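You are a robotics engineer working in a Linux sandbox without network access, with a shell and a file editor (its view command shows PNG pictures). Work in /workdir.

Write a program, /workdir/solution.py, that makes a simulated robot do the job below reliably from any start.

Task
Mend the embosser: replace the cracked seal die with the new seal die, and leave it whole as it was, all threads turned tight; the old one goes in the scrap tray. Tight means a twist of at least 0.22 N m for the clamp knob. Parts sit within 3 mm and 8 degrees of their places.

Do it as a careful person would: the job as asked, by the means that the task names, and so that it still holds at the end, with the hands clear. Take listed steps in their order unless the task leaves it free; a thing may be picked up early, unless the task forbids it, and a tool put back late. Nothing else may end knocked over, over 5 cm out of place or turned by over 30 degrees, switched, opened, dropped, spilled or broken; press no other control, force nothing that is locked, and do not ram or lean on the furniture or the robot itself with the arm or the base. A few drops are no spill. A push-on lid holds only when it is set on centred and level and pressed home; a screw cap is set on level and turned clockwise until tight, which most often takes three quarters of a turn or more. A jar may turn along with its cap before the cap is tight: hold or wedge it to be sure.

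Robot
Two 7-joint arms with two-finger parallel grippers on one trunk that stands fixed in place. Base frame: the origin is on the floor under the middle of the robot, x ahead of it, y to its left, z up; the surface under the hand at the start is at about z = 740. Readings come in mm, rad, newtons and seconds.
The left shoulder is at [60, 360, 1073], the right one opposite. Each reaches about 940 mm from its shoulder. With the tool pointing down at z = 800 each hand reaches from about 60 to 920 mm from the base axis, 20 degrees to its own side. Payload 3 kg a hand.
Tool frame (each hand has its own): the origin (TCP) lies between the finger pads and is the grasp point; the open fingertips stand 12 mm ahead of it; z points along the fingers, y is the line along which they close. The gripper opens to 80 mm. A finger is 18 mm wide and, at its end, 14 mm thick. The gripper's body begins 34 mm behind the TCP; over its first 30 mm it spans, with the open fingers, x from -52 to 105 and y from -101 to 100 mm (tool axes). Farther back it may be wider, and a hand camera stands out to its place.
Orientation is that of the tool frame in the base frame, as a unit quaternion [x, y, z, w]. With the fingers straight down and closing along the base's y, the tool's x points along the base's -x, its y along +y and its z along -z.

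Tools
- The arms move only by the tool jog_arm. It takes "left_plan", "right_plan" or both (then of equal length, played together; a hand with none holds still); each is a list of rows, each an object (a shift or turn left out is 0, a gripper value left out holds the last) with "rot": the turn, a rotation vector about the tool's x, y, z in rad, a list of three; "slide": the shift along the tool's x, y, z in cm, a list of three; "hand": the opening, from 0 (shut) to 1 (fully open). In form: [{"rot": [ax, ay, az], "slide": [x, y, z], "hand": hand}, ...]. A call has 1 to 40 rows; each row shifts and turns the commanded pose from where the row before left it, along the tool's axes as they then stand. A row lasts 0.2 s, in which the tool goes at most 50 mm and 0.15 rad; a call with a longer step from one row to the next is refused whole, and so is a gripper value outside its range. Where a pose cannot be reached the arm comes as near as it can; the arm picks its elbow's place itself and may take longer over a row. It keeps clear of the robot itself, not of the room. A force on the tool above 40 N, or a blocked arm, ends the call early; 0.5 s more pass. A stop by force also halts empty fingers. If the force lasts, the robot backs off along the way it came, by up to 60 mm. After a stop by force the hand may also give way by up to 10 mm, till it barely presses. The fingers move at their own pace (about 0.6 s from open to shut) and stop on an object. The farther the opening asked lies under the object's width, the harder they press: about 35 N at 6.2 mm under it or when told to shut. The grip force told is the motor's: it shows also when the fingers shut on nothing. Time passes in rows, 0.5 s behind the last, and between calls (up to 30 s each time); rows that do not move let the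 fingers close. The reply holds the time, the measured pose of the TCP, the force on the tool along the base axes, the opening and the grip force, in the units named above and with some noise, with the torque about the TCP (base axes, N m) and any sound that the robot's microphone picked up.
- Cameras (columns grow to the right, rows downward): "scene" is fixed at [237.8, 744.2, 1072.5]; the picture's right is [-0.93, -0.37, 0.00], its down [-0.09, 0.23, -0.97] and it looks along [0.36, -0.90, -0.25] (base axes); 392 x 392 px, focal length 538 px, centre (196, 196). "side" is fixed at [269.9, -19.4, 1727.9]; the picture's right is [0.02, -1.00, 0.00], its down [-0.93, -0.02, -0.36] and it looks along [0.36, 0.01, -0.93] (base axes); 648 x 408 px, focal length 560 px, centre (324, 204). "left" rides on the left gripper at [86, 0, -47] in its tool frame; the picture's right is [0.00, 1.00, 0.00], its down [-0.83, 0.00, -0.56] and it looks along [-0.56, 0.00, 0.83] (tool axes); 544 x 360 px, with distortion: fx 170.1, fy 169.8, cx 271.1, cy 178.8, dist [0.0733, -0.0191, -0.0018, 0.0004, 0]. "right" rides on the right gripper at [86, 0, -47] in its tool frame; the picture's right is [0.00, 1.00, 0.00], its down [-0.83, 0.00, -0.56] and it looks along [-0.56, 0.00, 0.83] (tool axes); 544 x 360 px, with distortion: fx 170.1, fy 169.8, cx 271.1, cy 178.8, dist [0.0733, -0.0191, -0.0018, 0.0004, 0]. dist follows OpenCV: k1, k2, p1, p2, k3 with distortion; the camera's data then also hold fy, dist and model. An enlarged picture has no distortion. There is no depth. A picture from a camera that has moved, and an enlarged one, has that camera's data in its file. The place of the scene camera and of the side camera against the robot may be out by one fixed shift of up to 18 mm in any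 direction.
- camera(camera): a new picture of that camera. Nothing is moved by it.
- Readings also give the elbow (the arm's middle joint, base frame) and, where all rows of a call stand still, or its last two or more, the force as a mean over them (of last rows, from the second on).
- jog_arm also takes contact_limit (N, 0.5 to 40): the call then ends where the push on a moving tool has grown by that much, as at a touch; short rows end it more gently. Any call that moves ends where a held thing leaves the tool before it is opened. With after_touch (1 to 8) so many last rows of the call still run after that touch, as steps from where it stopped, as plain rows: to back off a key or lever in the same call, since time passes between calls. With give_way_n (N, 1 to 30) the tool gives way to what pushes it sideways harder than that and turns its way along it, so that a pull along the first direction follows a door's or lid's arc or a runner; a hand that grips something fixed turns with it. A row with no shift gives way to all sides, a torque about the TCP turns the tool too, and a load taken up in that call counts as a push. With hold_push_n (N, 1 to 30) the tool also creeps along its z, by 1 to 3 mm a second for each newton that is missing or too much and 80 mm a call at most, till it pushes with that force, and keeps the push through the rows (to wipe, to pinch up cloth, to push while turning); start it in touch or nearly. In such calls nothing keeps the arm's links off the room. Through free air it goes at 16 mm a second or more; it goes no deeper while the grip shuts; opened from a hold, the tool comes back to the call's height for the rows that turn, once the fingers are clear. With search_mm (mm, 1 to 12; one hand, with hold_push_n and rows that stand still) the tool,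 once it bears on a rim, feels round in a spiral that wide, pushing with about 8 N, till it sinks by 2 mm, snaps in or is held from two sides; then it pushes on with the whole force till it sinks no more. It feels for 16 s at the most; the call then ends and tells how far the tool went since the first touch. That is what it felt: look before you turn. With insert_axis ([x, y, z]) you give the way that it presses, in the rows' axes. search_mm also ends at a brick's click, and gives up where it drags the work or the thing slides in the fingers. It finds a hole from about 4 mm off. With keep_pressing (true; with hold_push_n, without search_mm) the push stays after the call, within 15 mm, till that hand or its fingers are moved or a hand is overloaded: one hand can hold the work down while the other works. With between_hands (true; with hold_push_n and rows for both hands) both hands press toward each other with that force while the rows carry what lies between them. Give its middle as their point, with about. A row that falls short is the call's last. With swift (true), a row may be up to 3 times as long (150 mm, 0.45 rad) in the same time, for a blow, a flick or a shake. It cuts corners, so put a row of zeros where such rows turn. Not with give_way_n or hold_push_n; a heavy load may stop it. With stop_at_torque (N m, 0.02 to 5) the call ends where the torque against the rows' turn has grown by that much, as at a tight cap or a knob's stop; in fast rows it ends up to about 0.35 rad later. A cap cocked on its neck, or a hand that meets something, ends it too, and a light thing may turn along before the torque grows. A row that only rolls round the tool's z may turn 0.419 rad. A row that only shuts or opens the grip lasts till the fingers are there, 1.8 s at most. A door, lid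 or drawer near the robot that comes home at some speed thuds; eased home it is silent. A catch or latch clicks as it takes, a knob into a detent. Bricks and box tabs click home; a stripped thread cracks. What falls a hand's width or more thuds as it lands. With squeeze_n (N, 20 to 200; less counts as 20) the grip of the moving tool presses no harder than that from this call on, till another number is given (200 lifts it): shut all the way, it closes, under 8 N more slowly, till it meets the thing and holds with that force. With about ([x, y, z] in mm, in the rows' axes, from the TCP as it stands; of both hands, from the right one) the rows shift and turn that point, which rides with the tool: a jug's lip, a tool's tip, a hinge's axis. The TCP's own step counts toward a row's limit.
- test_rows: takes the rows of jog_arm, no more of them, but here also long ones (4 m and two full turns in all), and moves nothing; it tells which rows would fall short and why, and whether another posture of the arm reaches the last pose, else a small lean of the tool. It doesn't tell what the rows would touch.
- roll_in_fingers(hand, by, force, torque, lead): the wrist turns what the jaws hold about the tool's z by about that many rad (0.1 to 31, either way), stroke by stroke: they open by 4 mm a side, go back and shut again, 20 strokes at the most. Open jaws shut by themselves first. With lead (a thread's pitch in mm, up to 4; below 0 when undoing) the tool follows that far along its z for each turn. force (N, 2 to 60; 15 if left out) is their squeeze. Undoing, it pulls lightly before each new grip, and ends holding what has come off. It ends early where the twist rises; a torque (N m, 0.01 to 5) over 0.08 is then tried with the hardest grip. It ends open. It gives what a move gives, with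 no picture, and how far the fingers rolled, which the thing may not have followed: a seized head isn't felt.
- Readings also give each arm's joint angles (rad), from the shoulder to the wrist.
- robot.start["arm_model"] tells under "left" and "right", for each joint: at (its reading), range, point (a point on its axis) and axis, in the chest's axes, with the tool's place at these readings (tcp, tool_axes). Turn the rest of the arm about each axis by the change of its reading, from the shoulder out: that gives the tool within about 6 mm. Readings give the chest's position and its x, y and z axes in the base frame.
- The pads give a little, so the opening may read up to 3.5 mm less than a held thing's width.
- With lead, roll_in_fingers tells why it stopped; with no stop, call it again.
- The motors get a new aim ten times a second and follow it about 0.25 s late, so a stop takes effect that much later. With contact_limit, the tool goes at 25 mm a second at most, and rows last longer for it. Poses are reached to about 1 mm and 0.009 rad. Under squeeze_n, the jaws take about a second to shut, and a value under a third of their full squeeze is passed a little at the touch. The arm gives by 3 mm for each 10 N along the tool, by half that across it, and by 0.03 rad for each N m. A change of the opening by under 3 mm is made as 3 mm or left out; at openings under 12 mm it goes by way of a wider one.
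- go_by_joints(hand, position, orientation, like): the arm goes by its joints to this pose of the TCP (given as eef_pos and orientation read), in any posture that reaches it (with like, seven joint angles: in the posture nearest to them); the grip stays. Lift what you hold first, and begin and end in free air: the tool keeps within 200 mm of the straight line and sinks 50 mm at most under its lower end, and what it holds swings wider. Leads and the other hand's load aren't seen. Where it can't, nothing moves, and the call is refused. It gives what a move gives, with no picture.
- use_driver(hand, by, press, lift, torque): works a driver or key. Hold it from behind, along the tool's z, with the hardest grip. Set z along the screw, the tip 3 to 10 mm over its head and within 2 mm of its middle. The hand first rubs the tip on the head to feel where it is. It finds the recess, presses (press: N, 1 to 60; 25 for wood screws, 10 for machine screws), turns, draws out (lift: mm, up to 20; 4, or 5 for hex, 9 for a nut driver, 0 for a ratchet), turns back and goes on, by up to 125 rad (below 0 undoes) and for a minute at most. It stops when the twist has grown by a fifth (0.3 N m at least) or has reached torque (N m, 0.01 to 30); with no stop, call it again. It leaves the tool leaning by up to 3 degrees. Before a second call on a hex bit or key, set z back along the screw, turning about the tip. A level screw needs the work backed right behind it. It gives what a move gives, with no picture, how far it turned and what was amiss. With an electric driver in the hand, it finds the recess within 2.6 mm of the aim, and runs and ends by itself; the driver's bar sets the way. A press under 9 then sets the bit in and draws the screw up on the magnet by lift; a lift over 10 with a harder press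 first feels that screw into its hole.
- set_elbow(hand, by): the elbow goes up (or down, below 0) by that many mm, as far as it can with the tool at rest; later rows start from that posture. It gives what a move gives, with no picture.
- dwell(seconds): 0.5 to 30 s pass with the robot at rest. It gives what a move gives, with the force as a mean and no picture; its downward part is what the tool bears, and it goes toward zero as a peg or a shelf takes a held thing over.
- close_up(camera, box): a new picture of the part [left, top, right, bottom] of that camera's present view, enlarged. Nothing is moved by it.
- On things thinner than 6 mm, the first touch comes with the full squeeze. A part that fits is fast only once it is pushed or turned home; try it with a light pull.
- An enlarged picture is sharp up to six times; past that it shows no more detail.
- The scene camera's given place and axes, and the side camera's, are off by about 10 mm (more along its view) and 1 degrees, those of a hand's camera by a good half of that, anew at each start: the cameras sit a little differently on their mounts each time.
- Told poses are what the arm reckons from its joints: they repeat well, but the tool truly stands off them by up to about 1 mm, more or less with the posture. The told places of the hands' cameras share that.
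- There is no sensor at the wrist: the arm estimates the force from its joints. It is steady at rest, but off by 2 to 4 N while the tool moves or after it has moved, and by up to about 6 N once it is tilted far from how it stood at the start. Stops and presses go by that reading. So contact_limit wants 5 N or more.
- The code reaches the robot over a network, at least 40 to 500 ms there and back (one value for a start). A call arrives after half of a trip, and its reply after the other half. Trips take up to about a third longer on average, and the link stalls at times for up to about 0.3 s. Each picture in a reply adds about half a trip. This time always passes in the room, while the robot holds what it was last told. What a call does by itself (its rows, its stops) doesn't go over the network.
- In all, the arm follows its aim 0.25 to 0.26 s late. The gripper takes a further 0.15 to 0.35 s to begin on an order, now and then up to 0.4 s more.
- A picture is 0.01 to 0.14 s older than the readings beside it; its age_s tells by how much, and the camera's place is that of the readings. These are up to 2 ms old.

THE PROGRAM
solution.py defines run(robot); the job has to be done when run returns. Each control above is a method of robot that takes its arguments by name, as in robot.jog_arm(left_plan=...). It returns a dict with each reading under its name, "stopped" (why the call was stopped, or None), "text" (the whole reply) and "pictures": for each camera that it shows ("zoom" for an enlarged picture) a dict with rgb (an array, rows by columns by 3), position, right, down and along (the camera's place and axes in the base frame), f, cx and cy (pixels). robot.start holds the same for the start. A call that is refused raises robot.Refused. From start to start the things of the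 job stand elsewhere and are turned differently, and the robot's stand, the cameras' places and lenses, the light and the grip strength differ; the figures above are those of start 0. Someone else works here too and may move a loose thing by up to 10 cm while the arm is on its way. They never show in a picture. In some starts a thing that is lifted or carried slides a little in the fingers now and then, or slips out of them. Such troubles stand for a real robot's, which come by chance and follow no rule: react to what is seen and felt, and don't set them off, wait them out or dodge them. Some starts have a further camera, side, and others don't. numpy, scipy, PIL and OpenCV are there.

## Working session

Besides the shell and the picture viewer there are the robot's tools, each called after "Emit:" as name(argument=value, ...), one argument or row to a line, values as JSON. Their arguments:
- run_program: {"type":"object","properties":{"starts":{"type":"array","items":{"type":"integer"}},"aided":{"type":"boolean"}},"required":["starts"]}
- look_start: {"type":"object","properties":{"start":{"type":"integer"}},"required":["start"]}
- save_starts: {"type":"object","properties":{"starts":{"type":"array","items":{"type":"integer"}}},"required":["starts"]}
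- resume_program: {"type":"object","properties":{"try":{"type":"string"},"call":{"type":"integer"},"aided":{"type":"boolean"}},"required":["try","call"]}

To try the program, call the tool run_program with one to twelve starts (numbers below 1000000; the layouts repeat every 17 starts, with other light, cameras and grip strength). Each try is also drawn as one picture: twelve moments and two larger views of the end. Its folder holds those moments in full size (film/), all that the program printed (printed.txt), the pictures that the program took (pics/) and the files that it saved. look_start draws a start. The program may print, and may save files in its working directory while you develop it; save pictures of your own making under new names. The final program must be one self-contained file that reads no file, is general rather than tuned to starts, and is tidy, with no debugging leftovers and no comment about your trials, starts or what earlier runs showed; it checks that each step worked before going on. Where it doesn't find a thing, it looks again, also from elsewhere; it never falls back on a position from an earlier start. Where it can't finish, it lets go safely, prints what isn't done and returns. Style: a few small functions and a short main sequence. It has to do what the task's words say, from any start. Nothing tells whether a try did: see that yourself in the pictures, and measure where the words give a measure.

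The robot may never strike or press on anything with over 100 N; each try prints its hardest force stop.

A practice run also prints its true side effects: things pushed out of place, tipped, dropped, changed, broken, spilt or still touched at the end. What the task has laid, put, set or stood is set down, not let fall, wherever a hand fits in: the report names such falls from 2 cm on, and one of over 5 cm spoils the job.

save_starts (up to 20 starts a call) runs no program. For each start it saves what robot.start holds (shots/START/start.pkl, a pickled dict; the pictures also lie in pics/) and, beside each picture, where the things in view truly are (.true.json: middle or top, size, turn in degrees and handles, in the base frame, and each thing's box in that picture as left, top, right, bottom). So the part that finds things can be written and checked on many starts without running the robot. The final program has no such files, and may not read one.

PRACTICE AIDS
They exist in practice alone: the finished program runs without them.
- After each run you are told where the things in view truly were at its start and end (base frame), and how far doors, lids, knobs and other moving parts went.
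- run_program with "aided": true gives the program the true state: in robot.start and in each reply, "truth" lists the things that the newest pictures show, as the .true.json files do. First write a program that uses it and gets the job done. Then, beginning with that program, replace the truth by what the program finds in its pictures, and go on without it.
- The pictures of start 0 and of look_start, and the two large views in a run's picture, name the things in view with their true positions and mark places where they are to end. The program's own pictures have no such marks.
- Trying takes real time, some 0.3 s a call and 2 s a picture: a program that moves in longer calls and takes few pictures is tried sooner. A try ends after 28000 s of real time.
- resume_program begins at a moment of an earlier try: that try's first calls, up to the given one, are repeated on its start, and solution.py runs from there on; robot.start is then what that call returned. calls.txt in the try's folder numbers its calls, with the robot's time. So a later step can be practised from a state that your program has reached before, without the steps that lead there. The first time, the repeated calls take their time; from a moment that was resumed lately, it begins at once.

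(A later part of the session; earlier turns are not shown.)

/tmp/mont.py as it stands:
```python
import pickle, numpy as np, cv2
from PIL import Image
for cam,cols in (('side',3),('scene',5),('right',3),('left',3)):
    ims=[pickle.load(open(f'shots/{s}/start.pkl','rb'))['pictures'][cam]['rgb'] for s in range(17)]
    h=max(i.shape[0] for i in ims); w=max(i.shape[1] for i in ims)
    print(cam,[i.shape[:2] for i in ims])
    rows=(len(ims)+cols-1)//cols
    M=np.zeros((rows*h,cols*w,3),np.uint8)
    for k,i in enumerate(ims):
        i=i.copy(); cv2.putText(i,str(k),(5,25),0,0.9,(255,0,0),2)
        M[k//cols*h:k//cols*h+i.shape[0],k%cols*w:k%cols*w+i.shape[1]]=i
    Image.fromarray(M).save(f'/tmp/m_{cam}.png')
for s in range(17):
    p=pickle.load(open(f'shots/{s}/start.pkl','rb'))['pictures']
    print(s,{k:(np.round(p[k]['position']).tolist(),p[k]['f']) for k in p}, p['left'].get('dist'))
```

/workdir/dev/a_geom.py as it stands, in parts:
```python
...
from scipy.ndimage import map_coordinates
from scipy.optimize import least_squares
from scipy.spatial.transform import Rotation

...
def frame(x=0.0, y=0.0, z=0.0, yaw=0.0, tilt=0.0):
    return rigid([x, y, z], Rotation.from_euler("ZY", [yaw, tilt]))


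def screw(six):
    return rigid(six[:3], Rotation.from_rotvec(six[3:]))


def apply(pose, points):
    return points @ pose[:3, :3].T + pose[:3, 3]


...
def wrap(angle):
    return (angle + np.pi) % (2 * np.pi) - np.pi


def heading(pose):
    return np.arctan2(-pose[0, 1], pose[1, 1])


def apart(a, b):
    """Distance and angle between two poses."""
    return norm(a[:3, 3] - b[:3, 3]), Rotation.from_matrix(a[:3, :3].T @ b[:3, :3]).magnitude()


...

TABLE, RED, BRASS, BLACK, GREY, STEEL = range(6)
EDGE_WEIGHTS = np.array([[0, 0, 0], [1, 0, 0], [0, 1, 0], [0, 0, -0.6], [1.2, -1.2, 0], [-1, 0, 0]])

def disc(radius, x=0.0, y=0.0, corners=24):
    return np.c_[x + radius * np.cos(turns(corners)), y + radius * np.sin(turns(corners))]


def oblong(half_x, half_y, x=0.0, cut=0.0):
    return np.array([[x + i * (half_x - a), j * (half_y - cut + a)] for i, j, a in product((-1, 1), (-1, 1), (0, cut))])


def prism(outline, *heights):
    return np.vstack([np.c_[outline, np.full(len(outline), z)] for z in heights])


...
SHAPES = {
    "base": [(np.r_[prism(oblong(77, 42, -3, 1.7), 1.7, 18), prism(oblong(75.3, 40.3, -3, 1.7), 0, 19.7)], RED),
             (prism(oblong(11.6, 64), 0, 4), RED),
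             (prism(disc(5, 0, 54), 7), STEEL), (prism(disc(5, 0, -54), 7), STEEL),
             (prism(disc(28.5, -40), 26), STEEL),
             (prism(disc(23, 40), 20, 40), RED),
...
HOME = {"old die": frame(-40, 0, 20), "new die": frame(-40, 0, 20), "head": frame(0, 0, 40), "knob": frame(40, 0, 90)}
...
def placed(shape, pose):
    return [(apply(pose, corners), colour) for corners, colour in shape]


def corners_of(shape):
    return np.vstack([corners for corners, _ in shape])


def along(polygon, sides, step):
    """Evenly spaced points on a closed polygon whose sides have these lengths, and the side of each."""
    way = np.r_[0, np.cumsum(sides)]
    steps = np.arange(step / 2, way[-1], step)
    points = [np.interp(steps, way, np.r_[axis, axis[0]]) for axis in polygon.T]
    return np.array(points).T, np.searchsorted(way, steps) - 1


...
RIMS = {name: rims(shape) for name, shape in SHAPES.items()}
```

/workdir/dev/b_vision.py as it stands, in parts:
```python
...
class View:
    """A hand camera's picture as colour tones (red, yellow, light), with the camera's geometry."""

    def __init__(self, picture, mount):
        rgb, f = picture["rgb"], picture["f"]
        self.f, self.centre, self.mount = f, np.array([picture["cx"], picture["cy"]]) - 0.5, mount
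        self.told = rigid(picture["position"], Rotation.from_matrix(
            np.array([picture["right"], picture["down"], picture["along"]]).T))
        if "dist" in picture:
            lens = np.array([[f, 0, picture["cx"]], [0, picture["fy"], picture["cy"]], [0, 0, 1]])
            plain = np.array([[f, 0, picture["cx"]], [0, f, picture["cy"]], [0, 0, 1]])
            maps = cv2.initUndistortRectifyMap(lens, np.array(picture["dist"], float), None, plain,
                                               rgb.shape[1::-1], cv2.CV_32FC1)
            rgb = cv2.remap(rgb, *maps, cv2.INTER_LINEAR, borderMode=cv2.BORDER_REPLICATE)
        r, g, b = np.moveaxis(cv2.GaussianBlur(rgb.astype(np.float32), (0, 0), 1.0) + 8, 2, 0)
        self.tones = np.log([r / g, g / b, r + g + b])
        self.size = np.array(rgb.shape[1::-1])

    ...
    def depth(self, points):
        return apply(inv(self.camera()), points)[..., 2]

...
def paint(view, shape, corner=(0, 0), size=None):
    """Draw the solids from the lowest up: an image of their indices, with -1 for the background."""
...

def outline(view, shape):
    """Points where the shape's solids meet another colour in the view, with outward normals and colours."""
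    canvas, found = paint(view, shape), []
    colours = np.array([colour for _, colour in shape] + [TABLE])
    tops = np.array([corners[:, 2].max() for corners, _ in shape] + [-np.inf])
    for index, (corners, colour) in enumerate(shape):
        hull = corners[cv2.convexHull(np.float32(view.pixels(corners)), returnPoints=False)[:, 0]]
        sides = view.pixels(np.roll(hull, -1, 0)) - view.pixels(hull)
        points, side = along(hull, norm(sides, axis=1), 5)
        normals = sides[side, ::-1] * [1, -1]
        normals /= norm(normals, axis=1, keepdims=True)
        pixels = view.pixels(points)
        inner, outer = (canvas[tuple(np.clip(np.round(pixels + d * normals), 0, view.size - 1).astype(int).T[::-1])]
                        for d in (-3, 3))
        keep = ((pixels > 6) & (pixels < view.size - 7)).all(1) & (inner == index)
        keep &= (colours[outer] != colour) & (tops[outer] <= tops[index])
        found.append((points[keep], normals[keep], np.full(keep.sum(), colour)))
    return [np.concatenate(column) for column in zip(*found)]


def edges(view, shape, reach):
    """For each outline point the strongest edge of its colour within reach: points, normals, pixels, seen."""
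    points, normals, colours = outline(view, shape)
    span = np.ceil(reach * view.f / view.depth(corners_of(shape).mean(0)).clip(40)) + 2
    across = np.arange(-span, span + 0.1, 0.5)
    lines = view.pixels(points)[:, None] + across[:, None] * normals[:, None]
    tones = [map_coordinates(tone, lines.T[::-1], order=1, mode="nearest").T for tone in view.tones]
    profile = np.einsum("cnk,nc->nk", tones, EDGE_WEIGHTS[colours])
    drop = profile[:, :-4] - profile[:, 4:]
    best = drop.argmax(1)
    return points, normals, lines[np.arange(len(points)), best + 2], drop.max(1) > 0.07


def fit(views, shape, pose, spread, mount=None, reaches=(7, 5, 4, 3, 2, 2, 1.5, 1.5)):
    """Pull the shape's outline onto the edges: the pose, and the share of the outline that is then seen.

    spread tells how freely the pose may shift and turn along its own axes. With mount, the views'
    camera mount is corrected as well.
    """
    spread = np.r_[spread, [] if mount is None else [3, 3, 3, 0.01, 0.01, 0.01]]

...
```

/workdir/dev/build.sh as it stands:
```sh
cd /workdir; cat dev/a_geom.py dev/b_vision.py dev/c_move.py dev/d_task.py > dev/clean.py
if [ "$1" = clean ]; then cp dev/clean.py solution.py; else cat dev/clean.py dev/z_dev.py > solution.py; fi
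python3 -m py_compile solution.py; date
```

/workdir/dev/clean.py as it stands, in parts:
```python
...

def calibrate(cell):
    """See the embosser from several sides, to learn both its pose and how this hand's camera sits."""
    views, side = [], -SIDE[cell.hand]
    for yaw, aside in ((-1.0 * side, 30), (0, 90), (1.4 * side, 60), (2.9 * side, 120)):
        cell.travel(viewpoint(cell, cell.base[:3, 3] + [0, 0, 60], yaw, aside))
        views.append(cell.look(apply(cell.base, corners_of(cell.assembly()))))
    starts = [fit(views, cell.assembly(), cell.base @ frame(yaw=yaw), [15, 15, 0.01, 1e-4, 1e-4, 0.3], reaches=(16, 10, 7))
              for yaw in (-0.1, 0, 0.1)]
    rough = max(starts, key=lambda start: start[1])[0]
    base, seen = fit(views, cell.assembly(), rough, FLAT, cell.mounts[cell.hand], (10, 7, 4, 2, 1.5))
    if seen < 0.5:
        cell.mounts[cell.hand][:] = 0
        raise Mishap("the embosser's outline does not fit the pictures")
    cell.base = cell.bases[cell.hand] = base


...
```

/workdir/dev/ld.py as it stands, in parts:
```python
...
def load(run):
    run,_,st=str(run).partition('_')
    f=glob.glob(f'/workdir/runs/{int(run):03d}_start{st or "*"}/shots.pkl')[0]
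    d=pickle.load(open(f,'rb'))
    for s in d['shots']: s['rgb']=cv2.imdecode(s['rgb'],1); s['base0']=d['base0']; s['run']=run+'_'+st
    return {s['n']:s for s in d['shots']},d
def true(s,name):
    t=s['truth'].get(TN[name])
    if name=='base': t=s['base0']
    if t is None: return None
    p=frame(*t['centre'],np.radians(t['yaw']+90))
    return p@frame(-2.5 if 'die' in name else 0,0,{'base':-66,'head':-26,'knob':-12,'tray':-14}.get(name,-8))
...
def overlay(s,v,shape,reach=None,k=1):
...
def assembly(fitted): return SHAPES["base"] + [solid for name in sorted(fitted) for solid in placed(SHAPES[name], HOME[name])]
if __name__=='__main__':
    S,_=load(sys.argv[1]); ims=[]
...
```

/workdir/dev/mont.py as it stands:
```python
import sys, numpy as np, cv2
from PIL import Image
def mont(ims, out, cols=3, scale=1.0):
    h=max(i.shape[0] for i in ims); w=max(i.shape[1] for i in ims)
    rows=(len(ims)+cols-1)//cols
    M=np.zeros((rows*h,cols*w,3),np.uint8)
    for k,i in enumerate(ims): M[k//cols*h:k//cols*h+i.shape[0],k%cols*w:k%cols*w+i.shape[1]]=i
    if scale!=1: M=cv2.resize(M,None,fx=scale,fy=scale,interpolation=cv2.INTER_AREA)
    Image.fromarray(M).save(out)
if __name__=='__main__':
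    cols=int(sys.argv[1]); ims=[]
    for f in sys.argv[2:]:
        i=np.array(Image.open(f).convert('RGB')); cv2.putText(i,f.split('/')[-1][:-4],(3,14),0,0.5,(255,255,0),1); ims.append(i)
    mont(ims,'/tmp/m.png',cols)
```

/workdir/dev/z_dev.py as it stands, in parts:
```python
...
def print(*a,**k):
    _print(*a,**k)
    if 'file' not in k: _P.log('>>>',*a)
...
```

```bash
cd /workdir; for s in 1 5 6 7 8 9 10; do echo "== $s"; grep -A1 "EXPECT" runs/020_start$s/log.txt | grep -v '^--' | sed -e 's/ at \[[^]]*\]//; s/  */ /g' | paste - - | sed -e 's/\[/[ /g; s/  */ /g; s/ypr \[[^]]*\] ERR/E/; s/ load//; s/EXPECT//; s/FIT [a-z ]*ypr \[ [^ ]*/| lean [/' | cut -c1-170; done
```

```text
== 1
 [ 0.79]  knob E [ -0. -0.1 0.1] 0.1 tilt 1 	 | lean [ 2.5 -0.9] ERR [ 0.4 0.6 0.4] -1.0 tilt 1
 [ 0.86]  knob E [ 0.6 0.2 0.5] -0.4 tilt 0 	 | lean [ 3.8 0.2] ERR [ -2. -0.6 1.6] 0.7 tilt 0
 [ 0.69]  head E [ 0.1 0.2 1. ] 0.0 tilt 1 	 | lean [ 1.5 0. ] ERR [ -1.7 1. -0. ] -0.1 tilt 1
 [ 0.68]  head E [ 0. 0. 0.8] -0.1 tilt 1 	 | lean [ 2.2 -0.1] ERR [ -1.3 0.2 0.3] 0.2 tilt 1
 [ 0.96]  old die E [ 1.1 -0.3 -0.3] 0.1 tilt 0 	 | lean [ 0.5 -0.2] ERR [ 1.9 1.3 0.2] 0.6 tilt 0
 [ 0.93]  old die E [ -0. -0.6 -0.3] 0.4 tilt 0 	 | lean [ 0.9 -0.1] ERR [ 1.7 0.4 0.7] 1.2 tilt 0
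 [ 0.93]  new die E [ 0.7 -0.6 -0.2] 4.5 tilt 0 	 | lean [ -0.8 0.2] ERR [ -0.8 -1.3 -0.6] 0.9 tilt 0
 [ 0.95]  new die E [ 0.4 1.3 -0.1] 4.9 tilt 0 	 | lean [ -0.3 0.1] ERR [ 1.4 0.1 -0.5] -0.1 tilt 0
 [ 0.69]  head E [ -1. 0.8 0.8] -0.2 tilt 0 	 | lean [ 0.5 -0.1] ERR [ -1.7 0.7 -1.6] -0.4 tilt 0
 [ 0.66]  head E [ -0.5 0.5 0.2] -0.2 tilt 0 	 | lean [ 2.2 -0.2] ERR [ -1.7 0.9 -0.2] -0.9 tilt 0
 [ 0.82]  knob E [ 0.3 -0. 0.1] -0.5 tilt 0 	 | lean [ 3.3 -0.1] ERR [ 0.1 -1.2 0.9] 0.8 tilt 0
 [ 0.79]  knob E [ -0.2 -0.4 -0.4] -0.1 tilt 0 	 | lean [ 4.6 -0.4] ERR [ -2.2 -0.3 1.3] 2.0 tilt 0
== 5
 [ 0.67]  knob E [ 0.4 -0.7 -0.9] -0.3 tilt 1 	 | lean [ 2.1 -0.1] ERR [ 0.5 -0.3 0.4] -1.7 tilt 1
 [ 0.68]  knob E [ 0.9 0.1 -0.4] -0.2 tilt 2 	 | lean [ 5.3 0.1] ERR [ -1.6 0.6 2.6] 0.6 tilt 2
 [ 0.73]  head E [ 1.3 0.4 0.1] 0.0 tilt 1 	 | lean [ 1.4 0.1] ERR [ -1. 0.4 -0.2] -0.3 tilt 1
 [ 0.76]  head E [ 0.5 0.4 0.7] -0.4 tilt 1 	 | lean [ 1.4 0.7] ERR [ -1.2 0.2 0.4] -0.8 tilt 1
 [ 0.96]  old die E [ 1.6 1. -0.2] 0.0 tilt 0 	 | lean [ 0.8 -0.2] ERR [ 2. 2.5 1. ] -0.2 tilt 0
 [ 0.89]  old die E [ -0.1 0.8 0.3] 3.4 tilt 0 	 | lean [ 1.2 -0.5] ERR [ -1.1 0.1 0.1] 0.1 tilt 0
 [ 0.98]  new die E [ 2.3 2.3 -0.2] -0.2 tilt 0 	 | lean [ 1. -0.2] ERR [ 1.4 2.4 0.8] -0.9 tilt 0
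 [ 0.99]  new die E [ 2. 1.3 -0.5] 0.2 tilt 0 	 | lean [ -0.1 0.1] ERR [ 1. 1.6 0.8] -0.7 tilt 0
 [ 0.75]  head E [ 0.5 1.1 0.3] 0.0 tilt 0 	 | lean [ 2.4 0.3] ERR [ -1.5 0.6 1. ] -0.6 tilt 0
 [ 0.66]  head E [ -0.6 1.4 -0.5] 0.0 tilt 0 	 | lean [ 2.1 0.2] ERR [ -2.1 1. 0.2] -0.8 tilt 0
 [ 0.85]  knob E [ 1.1 -0.6 0.1] -0.2 tilt 0 	 | lean [ 4.6 0.1] ERR [ -1.7 -0.7 2.3] 1.4 tilt 0
 [ 0.9]  knob E [ 1.1 -0.1 3.1] -0.2 tilt 0 	 | lean [ 3.1 -0. ] ERR [ -0.8 0.2 1.6] -0.2 tilt 0
 [ 0.88]  knob E [ 0.5 -0.9 3. ] -0.2 tilt 0 	 | lean [ 2.5 -0.1] ERR [ -1.1 -0.7 1.4] -0.1 tilt 0
 [ 0.86]  knob E [ 1.2 -0.1 2.3] -0.2 tilt 0 	 | lean [ 2.1 -0.2] ERR [ 0.1 0. 0.7] 0.2 tilt 0
 [ 0.88]  knob E [ 0.5 -0.2 3.2] -0.2 tilt 0 	 | lean [ 3.1 -0.1] ERR [ -0.8 0.2 1.8] 0.4 tilt 0
 [ 0.85]  knob E [ 1. -0.6 3.2] -0.2 tilt 0 	 | lean [ 2.9 -0. ] ERR [ -0.7 -0.3 1.1] 0.2 tilt 0
 [ 0.87]  knob E [ -0. -0.4 3.7] -0.3 tilt 0 	 | lean [ 2.6 -0.2] ERR [ -0.8 -0.3 1.5] 0.0 tilt 0
== 6
 [ 0.79]  knob E [ -0.5 0.2 2.3] 0.7 tilt 2 	 | lean [ -1. -1.5] ERR [ -0.6 0. 0.4] -1.8 tilt 2
 [ 0.7]  knob E [ -0.5 0.3 1.5] -0.3 tilt 1 	 | lean [ -1.5 -0.6] ERR [ -0.3 0.6 -0.2] -3.0 tilt 1
 [ 0.68]  head E [ -0.1 0.3 0.1] -0.2 tilt 1 	 | lean [ 1.4 0.1] ERR [ -1.7 0.7 0.1] -0.6 tilt 1
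 [ 0.65]  head E [ -0.4 0.1 0.3] -0.1 tilt 1 	 | lean [ 2.1 -0.4] ERR [ -1.7 0.2 1.1] -0.6 tilt 1
 [ 0.94]  old die E [ 0. -0.2 -0.2] -0.0 tilt 0 	 | lean [ 0.7 -0.1] ERR [ 1.5 0.6 0.2] 0.3 tilt 0
 [ 0.94]  old die E [ 0.2 -0.4 0.1] -0.1 tilt 0 	 | lean [ 9.000e-01 1.000e-01] ERR [ -0.9 -1.5 0.1] 0.6 tilt 0
 [ 0.95]  new die E [ -0.1 0.4 -0.3] 1.4 tilt 0 	 | lean [ 0.2 0.4] ERR [ 0.2 1.2 -0.1] 0.8 tilt 0
 [ 0.98]  new die E [ 1.1 -0.2 -0.6] 1.3 tilt 0 	 | lean [ 0.8 0.4] ERR [ 0.9 -0. -0. ] 0.5 tilt 0
 [ 0.69]  head E [ 0.8 0.1 -0.8] -0.4 tilt 0 	 | lean [ 0.6 0. ] ERR [ -0.5 0.1 -0.7] -0.7 tilt 0
 [ 0.69]  head E [ -0.1 0.2 0.6] -0.1 tilt 0 	 | lean [ 2.6 -0. ] ERR [ -2.1 0.1 0.9] -0.4 tilt 0
 [ 0.68]  knob E [ -0.1 0.4 0. ] -0.2 tilt 0 	 | lean [ -3.2 -0.1] ERR [ 0.4 0.4 0.5] -4.4 tilt 0
 [ 0.77]  knob E [ 0.7 0.3 0.1] 0.3 tilt 1 	 | lean [ -1.6 0. ] ERR [ 0.4 0.6 0.1] -2.7 tilt 1
== 7
 [ 0.66]  knob E [ 0.3 -1.1 -0.6] 0.5 tilt 2 	 | lean [ 1.000e-01 -1.000e+00] ERR [ -0.1 -1.2 0.3] 2.7 tilt 2
 [ 0.64]  knob E [ -0.2 -0.9 -1.4] 0.2 tilt 1 	 | lean [ 1. -0.2] ERR [ 0.3 -0.5 -0.3] 2.2 tilt 1
 [ 0.64]  head E [ 0.7 -1.1 0.3] 0.0 tilt 1 	 | lean [ 1.9 -0. ] ERR [ -1.7 -0.4 0.3] -0.7 tilt 1
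 [ 0.67]  head E [ -0.3 -0.9 -0.4] 0.4 tilt 0 	 | lean [ 0.2 -0.3] ERR [ -1. -0.4 -1.8] -0.4 tilt 0
 [ 0.98]  old die E [ 0. 0.5 -0.1] 0.0 tilt 0 	 | lean [ 0.8 -0. ] ERR [ 0.8 0.4 1.2] -0.0 tilt 0
 [ 0.98]  old die E [ 0. 0. 0.5] 0.3 tilt 0 	 | lean [ 1.1 -0.3] ERR [ 0.5 0.5 1.6] 0.4 tilt 0
 [ 0.95]  new die E [ -0.3 -1.3 0.1] -1.3 tilt 0 	 | lean [ 0.6 0.2] ERR [ -0.4 -0.1 0.2] -0.3 tilt 0
 [ 0.97]  new die E [ 1.4 -0.3 0. ] -0.7 tilt 0 	 | lean [ -1. 0.6] ERR [ 1.3 -0.4 -0.7] -0.9 tilt 0
 [ 0.69]  head E [ 0.6 -0.2 -0.3] -0.3 tilt 0 	 | lean [ 0.7 -0.2] ERR [ -1.2 0.1 -1.1] -0.7 tilt 0
 [ 0.66]  head E [ 1. -1.1 -0.8] -0.1 tilt 0 	 | lean [ 1.2 0.3] ERR [ -1.1 -0.8 -1.2] -0.7 tilt 0
 [ 0.71]  knob E [ 0.2 -0.5 -0.3] 0.2 tilt 0 	 | lean [ 4.6 -0.2] ERR [ -2.1 -2.5 1.9] 0.1 tilt 0
 [ 0.8]  knob E [ 0.5 -0.8 0.2] -0.3 tilt 0 	 | lean [ 4.100e+00 -1.000e-01] ERR [ 1.6 -3.4 1.9] -0.5 tilt 0
== 8
 [ 0.59]  knob E [ 0.1 0.1 3.5] -0.3 tilt 1 	 | lean [ 0.5 -0.5] ERR [ 1.2 3.3 4. ] 0.8 tilt 1
 [ 0.71]  knob E [ 0.3 1. 3.8] -0.4 tilt 1 	 | lean [ -0.8 0.4] ERR [ -2.6 -0. 3.2] 0.1 tilt 1
 [ 0.73]  head E [ 0.2 -0.1 1. ] -0.8 tilt 1 	 | lean [ 2. 0. ] ERR [ -1.5 0.2 0. ] -0.8 tilt 1
 [ 0.79]  head E [ 0.2 0.1 0.7] -0.6 tilt 1 	 | lean [ 2. 0.1] ERR [ -1.2 0. -0.7] -0.6 tilt 1
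 [ 0.95]  old die E [ -0.3 -0.1 0.2] 0.1 tilt 0 	 | lean [ 0.7 -0.3] ERR [ 0.3 1.2 0.6] 0.3 tilt 0
 [ 0.91]  old die E [ -0.8 0.1 -0.3] 0.0 tilt 0 	 | lean [ 1.1 -0.4] ERR [ -0.7 -1.9 1. ] 0.2 tilt 0
 [ 0.91]  new die E [ 0.4 0.6 -0. ] 12.7 tilt 0 	 | lean [ -0.5 0.3] ERR [ 0.5 2.3 -0.3] 0.1 tilt 0
 [ 0.89]  new die E [ 0. 1.1 0.3] 13.2 tilt 0 	 | lean [ -0.3 0.3] ERR [ 1.7 0.5 -0.4] 0.5 tilt 0
 [ 0.81]  head E [ -0.4 0.1 -0.4] 0.1 tilt 0 	 | lean [ 2.4 -0.2] ERR [ -0.9 0.3 -0.1] -0.3 tilt 0
 [ 0.72]  head E [ -0.6 -0.7 0.6] -0.5 tilt 0 	 | lean [ 2.8 -0.5] ERR [ -2.5 -0.3 0. ] -0.7 tilt 0
 [ 0.6]  knob E [ -1.3 -0.5 0.2] -0.2 tilt 0 	 | lean [ -0.8 -0.2] ERR [ -1.4 -0.7 1.4] 0.0 tilt 0
 [ 0.74]  knob E [ 0.8 0.3 0.3] -0.0 tilt 0 	 | lean [ -1.2 -0.1] ERR [ 0.3 0.5 -0. ] -1.6 tilt 0
== 9
 [ 0.76]  knob E [ -0.4 0.1 -0.9] -0.2 tilt 1 	 | lean [ 1. -0.9] ERR [ -0. 0.3 0.2] 2.6 tilt 1
 [ 0.77]  knob E [ -0.3 1. -0.2] -0.4 tilt 1 	 | lean [ 1.4 0.3] ERR [ -0.5 0.3 0. ] 2.5 tilt 1
 [ 0.77]  head E [ 0.3 0.2 0.8] -0.3 tilt 1 	 | lean [ 1.9 -0.1] ERR [ -1.8 0.2 -0.2] -0.6 tilt 1
 [ 0.72]  head E [ -0.6 1.3 1.5] -0.2 tilt 0 	 | lean [ 2. 0.4] ERR [ -2. 1.3 -0.2] -1.0 tilt 0
 [ 0.97]  old die E [ -0.5 0.1 0.2] -1.2 tilt 0 	 | lean [ 1.2 -0.2] ERR [ 1.1 0.8 0.9] -1.0 tilt 0
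 [ 0.93]  old die E [ -0.2 -0.7 -0.6] -1.1 tilt 0 	 | lean [ 1.5 -0.3] ERR [ 1.1 0.9 0.1] -1.0 tilt 0
 [ 0.94]  new die E [ 0.4 0.5 -0.1] 13.7 tilt 0 	 | lean [ 3.000e-01 -1.000e-01] ERR [ -0.6 -1.1 -0.6] 1.3 tilt 0
 [ 0.91]  new die E [ -0.3 -0. 0.7] 13.7 tilt 0 	 | lean [ -0.9 -0.2] ERR [ 1.1 -0.1 -0.7] 1.1 tilt 0
 [ 0.69]  head E [ -0.4 0.7 -0.3] 0.0 tilt 0 	 | lean [ 2.3 0.1] ERR [ -1.9 0.3 -0.2] -0.8 tilt 0
 [ 0.7]  head E [ -0.7 0.7 0.3] 0.2 tilt 0 	 | lean [ 1.8 0.2] ERR [ -1.9 0.3 -0.6] -0.6 tilt 0
 [ 0.69]  knob E [ -0.2 0.7 0.5] 0.9 tilt 1 	 | lean [ 1.4 -0.2] ERR [ 0.3 0.6 0.3] 1.2 tilt 1
 [ 0.72]  knob E [ -0.4 0.4 -0.4] 0.3 tilt 1 	 | lean [ 2.2 -0.1] ERR [ -0.3 0.1 -0.2] 2.9 tilt 1
== 10
 [ 0.68]  knob E [ 0.2 0.3 0.9] 0.1 tilt 1 	 | lean [ 0.4 -0.8] ERR [ 2.2 3. 2.4] -2.3 tilt 1
 [ 0.77]  knob E [ 0.2 -0. 0.7] -0.0 tilt 1 	 | lean [ 5.4 -0.2] ERR [ -3.2 0.8 1.1] -3.2 tilt 1
 [ 0.64]  head E [ 1.2 0.8 0.6] 0.0 tilt 1 	 | lean [ -0.2 0.1] ERR [ -0.5 0.6 -1.6] -0.6 tilt 1
 [ 0.72]  head E [ 0.8 0.8 0.9] 0.0 tilt 1 	 | lean [ -0.2 -0.3] ERR [ -0.7 1. -1.2] -1.2 tilt 1
 [ 0.96]  old die E [ 0.7 0.9 -0.7] -0.9 tilt 0 	 | lean [ 0.5 0.1] ERR [ 1.7 0.7 -0.7] -1.0 tilt 0
 [ 0.9]  old die E [ 0.6 0.4 -0.8] -0.9 tilt 0 	 | lean [ 0.6 0.3] ERR [ 1.4 0.3 -1.1] -1.1 tilt 0
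 [ 0.89]  old die E [ 0.2 -1.4 0.1] 0.4 tilt 0 	 | lean [ 0.6 -0.1] ERR [ 0.9 -1.1 0.2] -0.7 tilt 0
 [ 0.85]  old die E [ 1.1 -0.1 0.2] 0.6 tilt 0 	 | lean [ 8.000e-01 1.000e-01] ERR [ 0.8 0.1 0.2] -0.4 tilt 0
 [ 0.91]  new die E [ 0.2 0.4 -0.1] -1.9 tilt 0 	 | lean [ -1. -0.2] ERR [ 1.2 0.8 -0.5] -0.8 tilt 0
 [ 0.91]  new die E [ -0.5 0.3 0. ] -2.5 tilt 0 	 | lean [ -1.2 -0.1] ERR [ -0.7 1.2 -0.6] -1.6 tilt 0
 [ 0.71]  head E [ -0.5 1. 0.4] -0.3 tilt 0 	 | lean [ 0.9 0. ] ERR [ -1.6 1.2 -0.8] -1.2 tilt 0
 [ 0.61]  head E [ -0.6 1.3 -0.3] -0.2 tilt 0 	 | lean [ 0.2 0.2] ERR [ -1.3 1. -1.5] -1.1 tilt 0
 [ 0.58]  knob E [ -1.9 1.4 0. ] 0.3 tilt 0 	 | lean [ 2.8 -0.2] ERR [ -0.9 0.6 0.3] 1.9 tilt 0
 [ 0.78]  knob E [ -2.8 0.3 0.5] 0.3 tilt 1 	 | lean [ 4.8 -0.4] ERR [ -3. 0.3 1.4] 2.2 tilt 1
```

```bash
cd /workdir; grep -h "measure.*new die" runs/020_start[89]/log.txt | cut -c1-200; cat > dev/t_ov.py <<'E'
from ld import *
ims=[]
def find(S,fn,name):
    return [s for s in S.values() if fn in s['stack'] and 'dist' not in s and ((s['held'] and s['held'][0]==name) if fn=='inspect_load' else True)]
for run in ('20_8','20_9'):
    S,_=load(run)
    ss=[s for s in S.values() if 'measure' in s['stack'] and 'old die' not in s['fitted'] and 'new die' in s['loose'] and not s['held']]
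    s=ss[-1]; v=View(s,s['mount']); ims.append(overlay(s,v,placed(SHAPES['new die'],s['loose']['new die']),3,1.5))
for s in find(S,'inspect_load','head')[::3]+find(S,'inspect_load','knob')[::3]:
    v=View(s,s['mount']); ims.append(overlay(s,v,placed(SHAPES[s['held'][0]],s['tool']@s['held'][1]),3,1.5))
mont(ims,'/tmp/m.png',2)
E
python3 dev/t_ov.py
```

```text
   measure True [0.86, 0.86, 0.42, 0.45, 0.42, 0.71, 0.67, 0.89] new die at [ 587.4 -166.5  740. ] ypr [73.8  0.  -0. ] ERR [-0.2  1.  -0. ] -6.2 tilt 0 1.0s
   measure True [0.8] new die at [ 587.5 -167.   740. ] ypr [92.9  0.   0. ] ERR [-0.   0.5 -0. ] 12.9 tilt 0 0.2s
   measure True [0.9, 0.92, 0.68, 0.66, 0.68, 0.59, 0.48, 0.9] new die at [ 706.2 -254.4  740. ] ypr [-151.3    0.     0. ] ERR [ 0.   0.4 -0. ] -0.3 tilt 0 0.9s
   measure True [0.82] new die at [ 706.8 -254.2  740. ] ypr [-137.3    0.     0. ] ERR [ 0.6  0.6 -0. ] 13.7 tilt 0 0.2s
```

View /tmp/m.png

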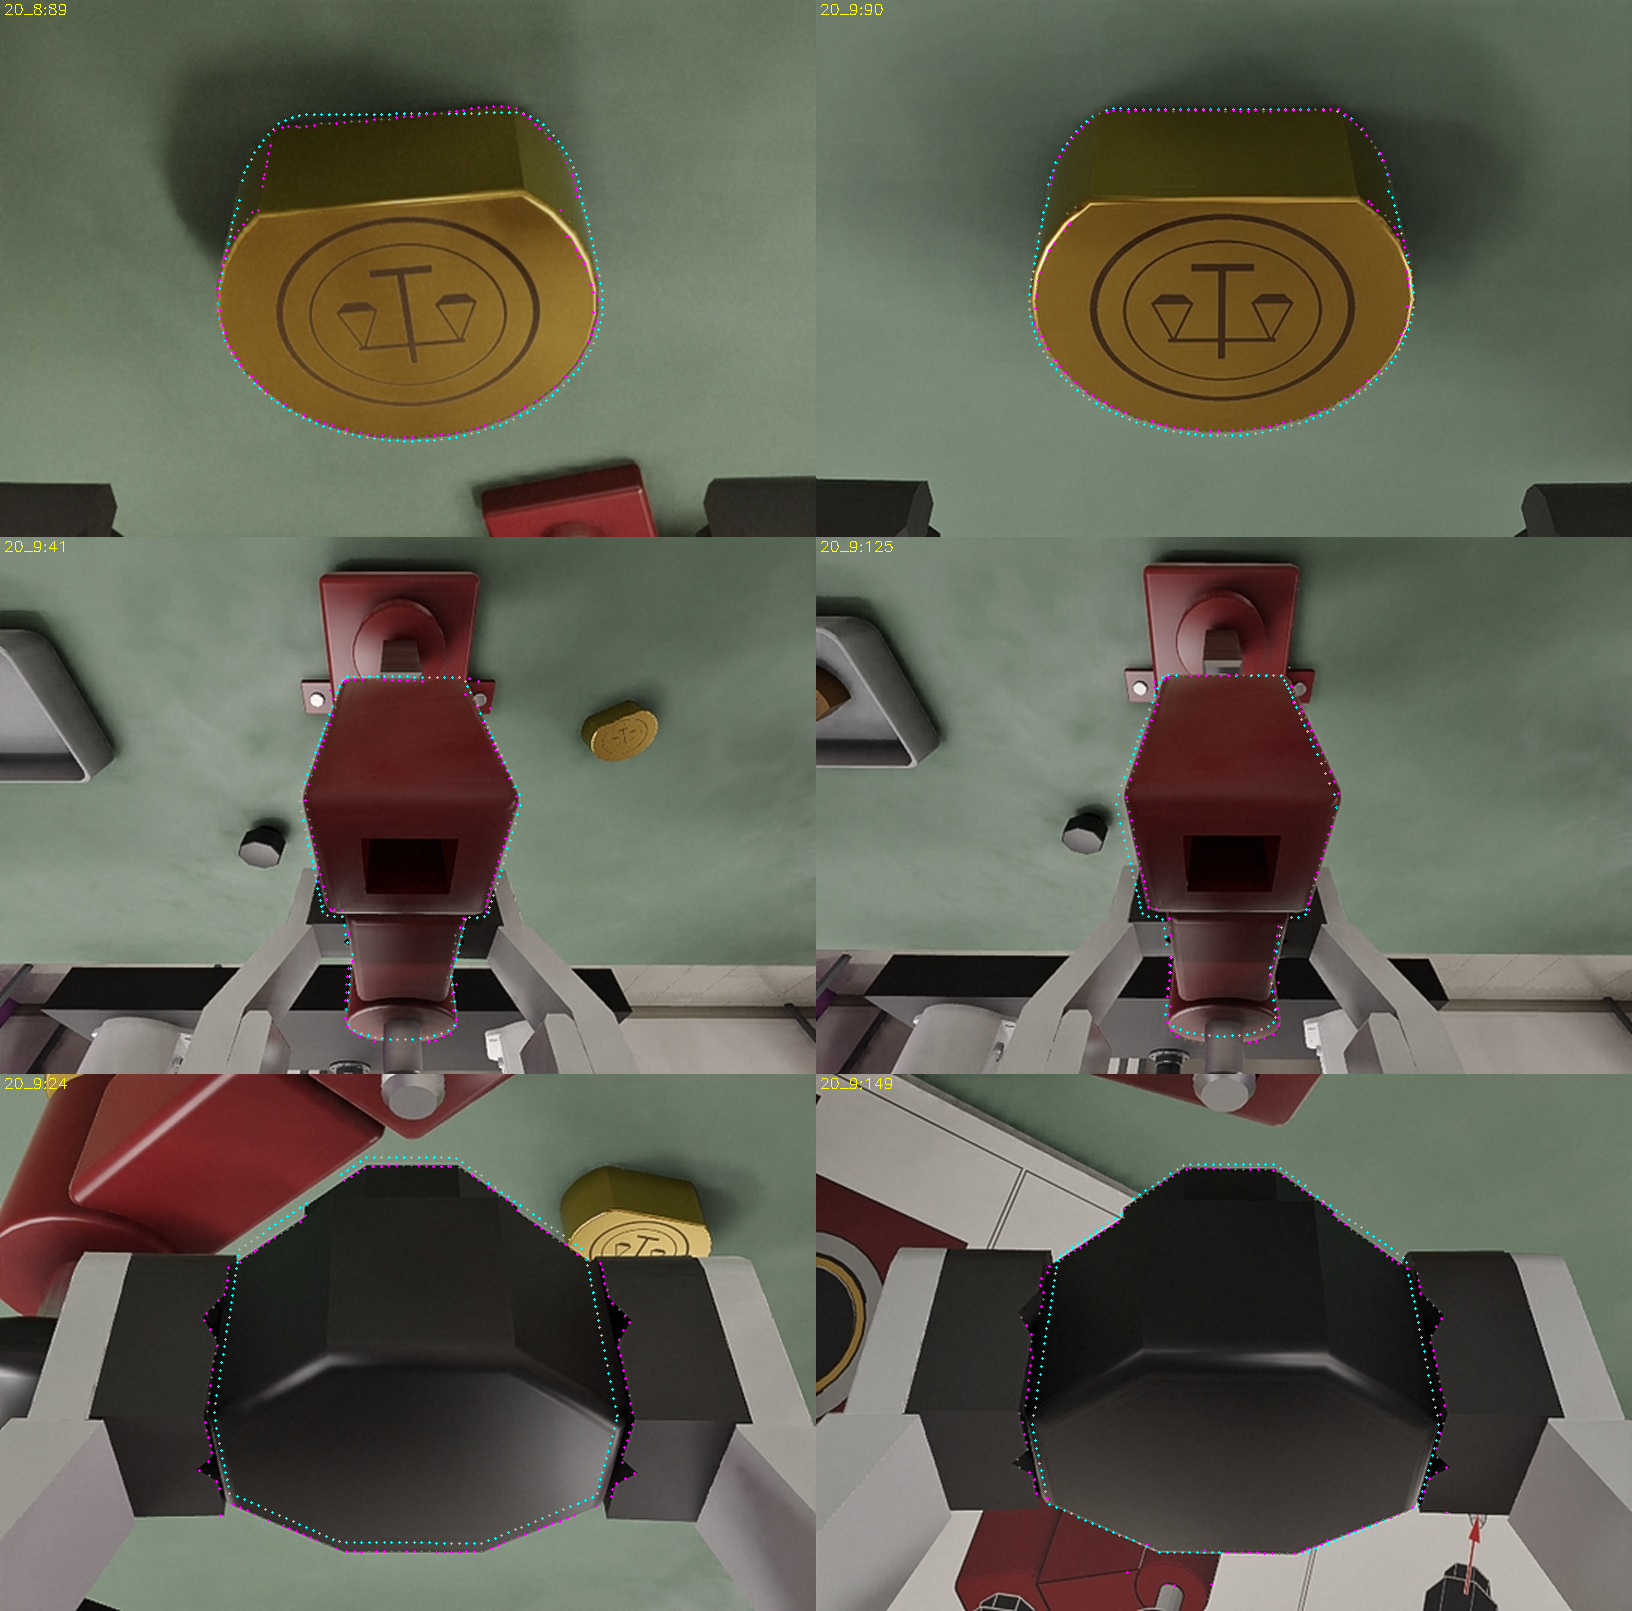

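```bash
cd /workdir; python3 - <<'E'
p='dev/b_vision.py'; s=open(p).read()
a=s.index('def outline(')
s=s[:a]+'''def outline(view, shape):
    """Points where the shape's solids meet another colour in the view, with outward normals and colours."""
    solids = shape + view.screen
    canvas, found = paint(view, solids), []
    colours = np.array([colour for _, colour in solids] + [TABLE])
    tops = np.array([corners[:, 2].max() for corners, _ in solids] + [-np.inf])
    for index, (corners, colour) in enumerate(shape):
        hull = corners[cv2.convexHull(np.float32(view.pixels(corners)), returnPoints=False)[:, 0]]
        sides = view.pixels(np.roll(hull, -1, 0)) - view.pixels(hull)
        points, side = along(hull, norm(sides, axis=1), 5)
        normals = sides[side, ::-1] * [1, -1]
        normals /= norm(normals, axis=1, keepdims=True)
        pixels = view.pixels(points)
        inner, outer = (canvas[tuple(np.clip(np.round(pixels + d * normals), 0, view.size - 1).astype(int).T[::-1])]
                        for d in (-3, 3))
        keep = ((pixels > 6) & (pixels < view.size - 7)).all(1) & (inner == index)
        keep &= (colours[outer] != colour) & (tops[outer] <= tops[index])
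        found.append((points[keep], normals[keep], np.full(keep.sum(), colour)))
    return [np.concatenate(column) for column in zip(*found)]


def edges(view, shape, reach):
    """For each outline point the strongest edge of its colour within reach: points, normals, pixels, seen."""
    points, normals, colours = outline(view, shape)
    span = np.ceil(reach * view.f / view.depth(corners_of(shape).mean(0)).clip(40)) + 2
    across = np.arange(-span, span + 0.1, 0.5)
    lines = view.pixels(points)[:, None] + across[:, None] * normals[:, None]
    tones = [map_coordinates(tone, lines.T[::-1], order=1, mode="nearest").T for tone in view.tones]
    profile = np.einsum("cnk,nc->nk", tones, EDGE_WEIGHTS[colours])
    drop = (profile[:, :-4] - profile[:, 4:]) * (1 - 0.5 * (across[2:-2] / span) ** 2)
    best = drop.argmax(1)
    return points, normals, lines[np.arange(len(points)), best + 2], drop.max(1) > 0.06


def fit(views, shape, pose, spread, mount=None, reaches=(6, 5, 4, 3, 2, 1.5, 1.5)):
    """Pull the shape's outline onto the edges: the pose, and the share of the outline that is then seen.

    spread tells how freely the pose may shift and turn along its own axes. With mount, the views'
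    camera mount is corrected as well.
    """
    spread = np.r_[spread, [] if mount is None else [3, 3, 5, 0.01, 0.01, 0.01]]

    def moved(x):
        if mount is not None:
            mount[:] = (x * spread)[6:]
        return pose @ screw((x * spread)[:6])

    def misses(x):
        now = moved(x)
        return np.concatenate([((view.pixels(apply(now, points)) - pixels) * normals).sum(1)[seen]
                               * view.depth(now[:3, 3]).clip(60) / view.f
                               for view, points, normals, pixels, seen in marks])

    x = np.zeros(len(spread))
    for reach in reaches:
        now, marks = moved(x), []
        for view in views:
            points, *rest = edges(view, placed(shape, now), reach)
            marks.append((view, apply(inv(now), points), *rest))
        miss = misses(x)
        slopes = np.array([misses(x + 1e-3 * step) - miss for step in np.eye(len(x))]).T * 1e3
        step = np.zeros_like(x)
        for _ in range(6):
            weighted = slopes.T / (1 + ((miss + slopes @ step) * 4 / reach) ** 2)
            step = -np.linalg.solve(weighted @ slopes + np.eye(len(x)), weighted @ miss + x)
        x = x + step
    return moved(x), np.sum(abs(misses(x)) < 0.8) / max(sum(len(mark[1]) for mark in marks), 1)
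'''
s=s.replace('''    def __init__(self, picture, mount):
        rgb, f = picture["rgb"], picture["f"]
''','''    def __init__(self, picture, mount, screen=()):
        rgb, f, self.screen = picture["rgb"], picture["f"], list(screen)
''')
open(p,'w').write(s)
p='dev/a_geom.py'; s=open(p).read()
s=s.replace("from scipy.optimize import least_squares\n","")
s=s.replace("TABLE, RED, BRASS, BLACK, GREY, STEEL = range(6)","TABLE, RED, BRASS, BLACK, GREY, STEEL, FACE = range(7)")
s=s.replace("[1.2, -1.2, 0], [-1, 0, 0]])","[1.2, -1.2, 0], [-1, 0, 0], [1, 0.5, 0.4]])")
open(p,'w').write(s)
E
bash dev/build.sh clean
cat > dev/dims2.py <<'E'
from ld import *
import clean as C, json, os
D0=dict(bx0=-80,bx1=74,by=42,bz=19.7,bc=1.7,ew=11.6,ey=64,ez=4,boy=54,bor=5,boz=7,rr=28.5,rz=26,pw=8.5,pz=87,sr=4,sz=104,
 ur=20,uz=8,bw=14,b0=22,b1=48,sw=17.6,sc=1,s1=50,hw=9.3,hr=18,h0=18,h1=50,dr=18,dz=72,dh=9.5,kb=12,kh=8,kr=18.3,kz=24,kc=0.8,
 er=21,ef=16,ez1=16,tb=49,tt=50.5,tz=28,tc=5,cr=23)
if os.path.exists('/tmp/D.json') and len(sys.argv)>1: D0.update(json.load(open('/tmp/D.json')))
K=list(D0)
def shapes(d):
    g=type('d',(),d); hx=(g.bx1-g.bx0)/2; cx=(g.bx1+g.bx0)/2
    do=np.maximum(disc(g.er,corners=48),[-g.ef,-np.inf])
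    die=[(prism(do,0,5.9),BRASS),(prism(do,5.9,g.ez1-0.1),BRASS),(prism(do,g.ez1),FACE)]
    return {'base':[(np.r_[prism(oblong(hx,g.by,cx,g.bc),g.bc,g.bz-g.bc),prism(oblong(hx-g.bc,g.by-g.bc,cx,g.bc),0,g.bz)],RED),
      (prism(oblong(g.ew,g.ey),0,g.ez),RED),(prism(disc(g.bor,0,g.boy),g.boz),STEEL),(prism(disc(g.bor,0,-g.boy),g.boz),STEEL),
      (prism(disc(g.rr,-40),g.rz),STEEL),(prism(disc(g.cr,40),20,40),RED),(prism(oblong(g.pw,g.pw,40),40,g.pz),STEEL),(prism(disc(g.sr,40),87,g.sz),STEEL)],
     'head':[(prism(disc(g.ur,-40),0,g.uz),BRASS),(prism(oblong(24,g.bw),g.b0,g.b1),RED),(np.r_[prism(oblong(g.sw,g.sw,40,g.sc),g.sc,g.s1-g.sc),prism(oblong(g.sw-g.sc,g.sw-g.sc,40,g.sc),0,g.s1)],RED),
       (prism(oblong(g.hw,g.hw,40),g.s1+0.01),BLACK),(prism(disc(g.hr,-40),g.h0,g.h1),RED),
       (np.vstack([prism(disc(g.dr*np.cos(a),-40),g.dz+g.dh*np.sin(a)) for a in np.linspace(-1.4,1.4,11)]),BLACK)],
     'knob':[(prism(disc(g.kb,corners=8),0,g.kh),BLACK),(np.r_[prism(disc(g.kr,corners=8),g.kh+g.kc,g.kz-g.kc),prism(disc(g.kr-g.kc,corners=8),g.kh,g.kz)],BLACK)],
     'old die':die,'new die':die,
     'tray':[(np.r_[prism(oblong(g.tb,g.tb+15,cut=g.tc),0),prism(oblong(g.tt,g.tt+15,cut=g.tc),g.tz)],GREY)]}
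def fingers(s):
    o=s['opening']/2
    return [(apply(s['tool'],np.array(list(product((-10,10),(y*o,y*(o+16)),(-14,12))))),BLACK) for y in (-1,1)]+[(apply(s['tool'],np.array(list(product((-11,11),(y*(o+6),y*(o+28)),(-36,-10))))),BLACK) for y in (-1,1)]
def shape_of(SH,it):
    if it['name']=='base': return SH['base']+[x for n in sorted(it['s']['fitted']) for x in placed(SH[n],HOME[n])]
    return SH[it['name']]
def items(runs):
  out=[]; M={}
  for run in runs:
    S,_=load(run)
    for s in S.values():
        if 'dist' in s: continue
        key=(run,s['hand']); 
        if np.any(s['mount']): M[key]=s['mount'].copy()
        it=dict(s=s,key=key,sig=np.array([.5,.5,.4,.003,.003,.004])); scr=fingers(s)
        if 'calibrate' in s['stack']: it.update(name='base',pose=true(s,'base'))
        elif 'inspect_load' in s['stack']:
            n=s['held'][0]; t=true(s,n); e=s['tool']@s['held'][1]
            e=e@frame(yaw=wrap((heading(t)-heading(e))*(8 if n=='knob' else 1))/(8 if n=='knob' else 1)); e[:3,3]=t[:3,3]
            it.update(name=n,pose=e,sig=np.array([.6,.6,.5,.012,.012,.007]))
        else:
            if s['held']: scr+=placed(SHAPES[s['held'][0]],s['tool']@s['held'][1])
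            v=View(s,s['mount']); c=[(norm(v.pixels(p[:3,3]+[0,0,RIMS[n][:,2].max()/2])-v.size/2),n) for n,p in s['loose'].items() if v.depth(p[:3,3])>30]
            n=min(c)[1]; t=true(s,n)
            if apart(t,s['loose'][n])[0]>10: continue
            it.update(name=n,pose=t,sig=np.array([.6,.6,.4,.003,.003,.007]))
        it['scr']=scr; it['x']=np.zeros(6); out.append(it)
  for it in out: it['v']=View(it['s'],M[it['key']],it['scr'])
  return out,M
if __name__=='__main__':
  runs=['19_0','19_4','19_1','17_3']+['20_%d'%i for i in (1,5,6,7,8,9,10)]
  IT,M=items(runs); MK=list(M); print(len(IT),len(MK))
  d=np.array([D0[k] for k in K],float); d0=d.copy()
  for itn,reach in enumerate((2.5,2,1.5,1.2,1.2,1.2)):
    SH=shapes(dict(zip(K,d))); SD=[shapes(dict(zip(K,d+0.01*e))) for e in np.eye(len(K))]
    N=len(K)+6*len(MK); H=np.zeros((N,N)); G=np.zeros(N); back=[]; stat={}
    for it in IT:
        v=it['v']; now=it['pose']@screw(it['x']); sh=shape_of(SH,it); cor=corners_of(sh)
        pts,nm,px,seen=edges(v,placed(sh,now),reach); tot=len(pts); pts,nm,px=apply(inv(now),pts[seen]),nm[seen],px[seen]
        if len(pts)<10: continue
        # barycentric on hull edges
        A=[];B=[];o=0
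        for c,_ in sh:
            h=cv2.convexHull(np.float32(v.pixels(apply(now,c))),returnPoints=False)[:,0]+o; A+=list(h); B+=list(np.roll(h,-1)); o+=len(c)
        A=np.array(A);B=np.array(B); e=cor[B]-cor[A]; t=np.clip(((pts[:,None]-cor[A])*e).sum(2)/np.maximum((e*e).sum(1),1e-9),0,1)
        j=norm(cor[A]+t[...,None]*e-pts[:,None],axis=2).argmin(1); t=t[np.arange(len(j)),j][:,None]; a,b=A[j],B[j]
        sc=v.depth(now[:3,3]).clip(60)/v.f
        def res(cor,now): return ((v.pixels(apply(now,cor[a]*(1-t)+cor[b]*t))-px)*nm).sum(1)*sc
        r=res(cor,now); Jd=np.array([(res(corners_of(shape_of(S2,it)),now)-r)/0.01 for S2 in SD]).T
        Jm=[];Jx=[]
        for k in range(6):
            h=1e-3 if k<3 else 1e-5; v.mount[k]+=h; Jm.append((res(cor,now)-r)/h); v.mount[k]-=h
            Jx.append((res(cor,it['pose']@screw(it['x']+h*np.eye(6)[k]))-r)/h)
        Jm=np.array(Jm).T;Jx=np.array(Jx).T; w=1/(1+(r*4/reach)**2)/0.5**2/8
        idx=np.r_[np.arange(len(K)),len(K)+6*MK.index(it['key'])+np.arange(6)]; J=np.c_[Jd,Jm]
        Hxx=Jx.T*w@Jx+np.diag(it['sig']**-2.); gx=Jx.T*w@r+it['x']/it['sig']**2; Hxg=Jx.T*w@J; Hi=inv(Hxx)
        H[np.ix_(idx,idx)]+=J.T*w@J-Hxg.T@Hi@Hxg; G[idx]+=J.T*w@r-Hxg.T@Hi@gx; back.append((it,idx,Hi,Hxg,gx))
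        stat.setdefault(it['name']+('*' if 'inspect_load' in it['s']['stack'] else ''),[]).append((np.sum(abs(r)<.8)/tot,np.median(abs(r)),*it['x'][:3],*np.degrees(it['x'][3:])))
    pw=np.r_[np.full(len(K),1/1.5**2),np.tile([1/25,1/25,1/64,1e4,1e4,1e4],len(MK))]; cur=np.r_[d-d0,np.concatenate([M[k] for k in MK])]
    st=-np.linalg.solve(H+np.diag(pw),G+pw*cur); d+=st[:len(K)]
    for i,k in enumerate(MK): M[k]+=st[len(K)+6*i:][:6]
    for it,idx,Hi,Hxg,gx in back: it['x']-=Hi@(gx+Hxg@st[idx])
    print(reach,{k:np.round(np.mean(v,0)[:2],2).tolist() for k,v in stat.items()})
  for k,v in stat.items(): print(k,np.round(np.mean(v,0)[2:],2),np.round(np.std(v,0)[2:],2))
  sd=np.sqrt(np.diag(inv(H+np.diag(pw))))
  print(', '.join('%s=%.2f(%.2f)'%(k,x,e) for k,x,e in zip(K,d,sd))); json.dump(dict(zip(K,d)),open('/tmp/D.json','w'))
  for k in MK: print(k,np.round(M[k][:3],1),np.round(np.degrees(M[k][3:]),2))
  pickle.dump(M,open('/tmp/M.pkl','wb'))
E
time python3 dev/dims2.py
```

```text
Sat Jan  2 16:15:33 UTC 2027Traceback (most recent call last):
  File "/workdir/dev/dims2.py", line 52, in <module>
    IT,M=items(runs); MK=list(M); print(len(IT),len(MK))
         ~~~~~^^^^^^
  File "/workdir/dev/dims2.py", line 48, in items
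    for it in out: it['v']=View(it['s'],M[it['key']],it['scr'])
                                        ~^^^^^^^^^^^
KeyError: ('19_1', 'left')

real	0m4.301s
user	0m3.774s
sys	0m0.523s
```

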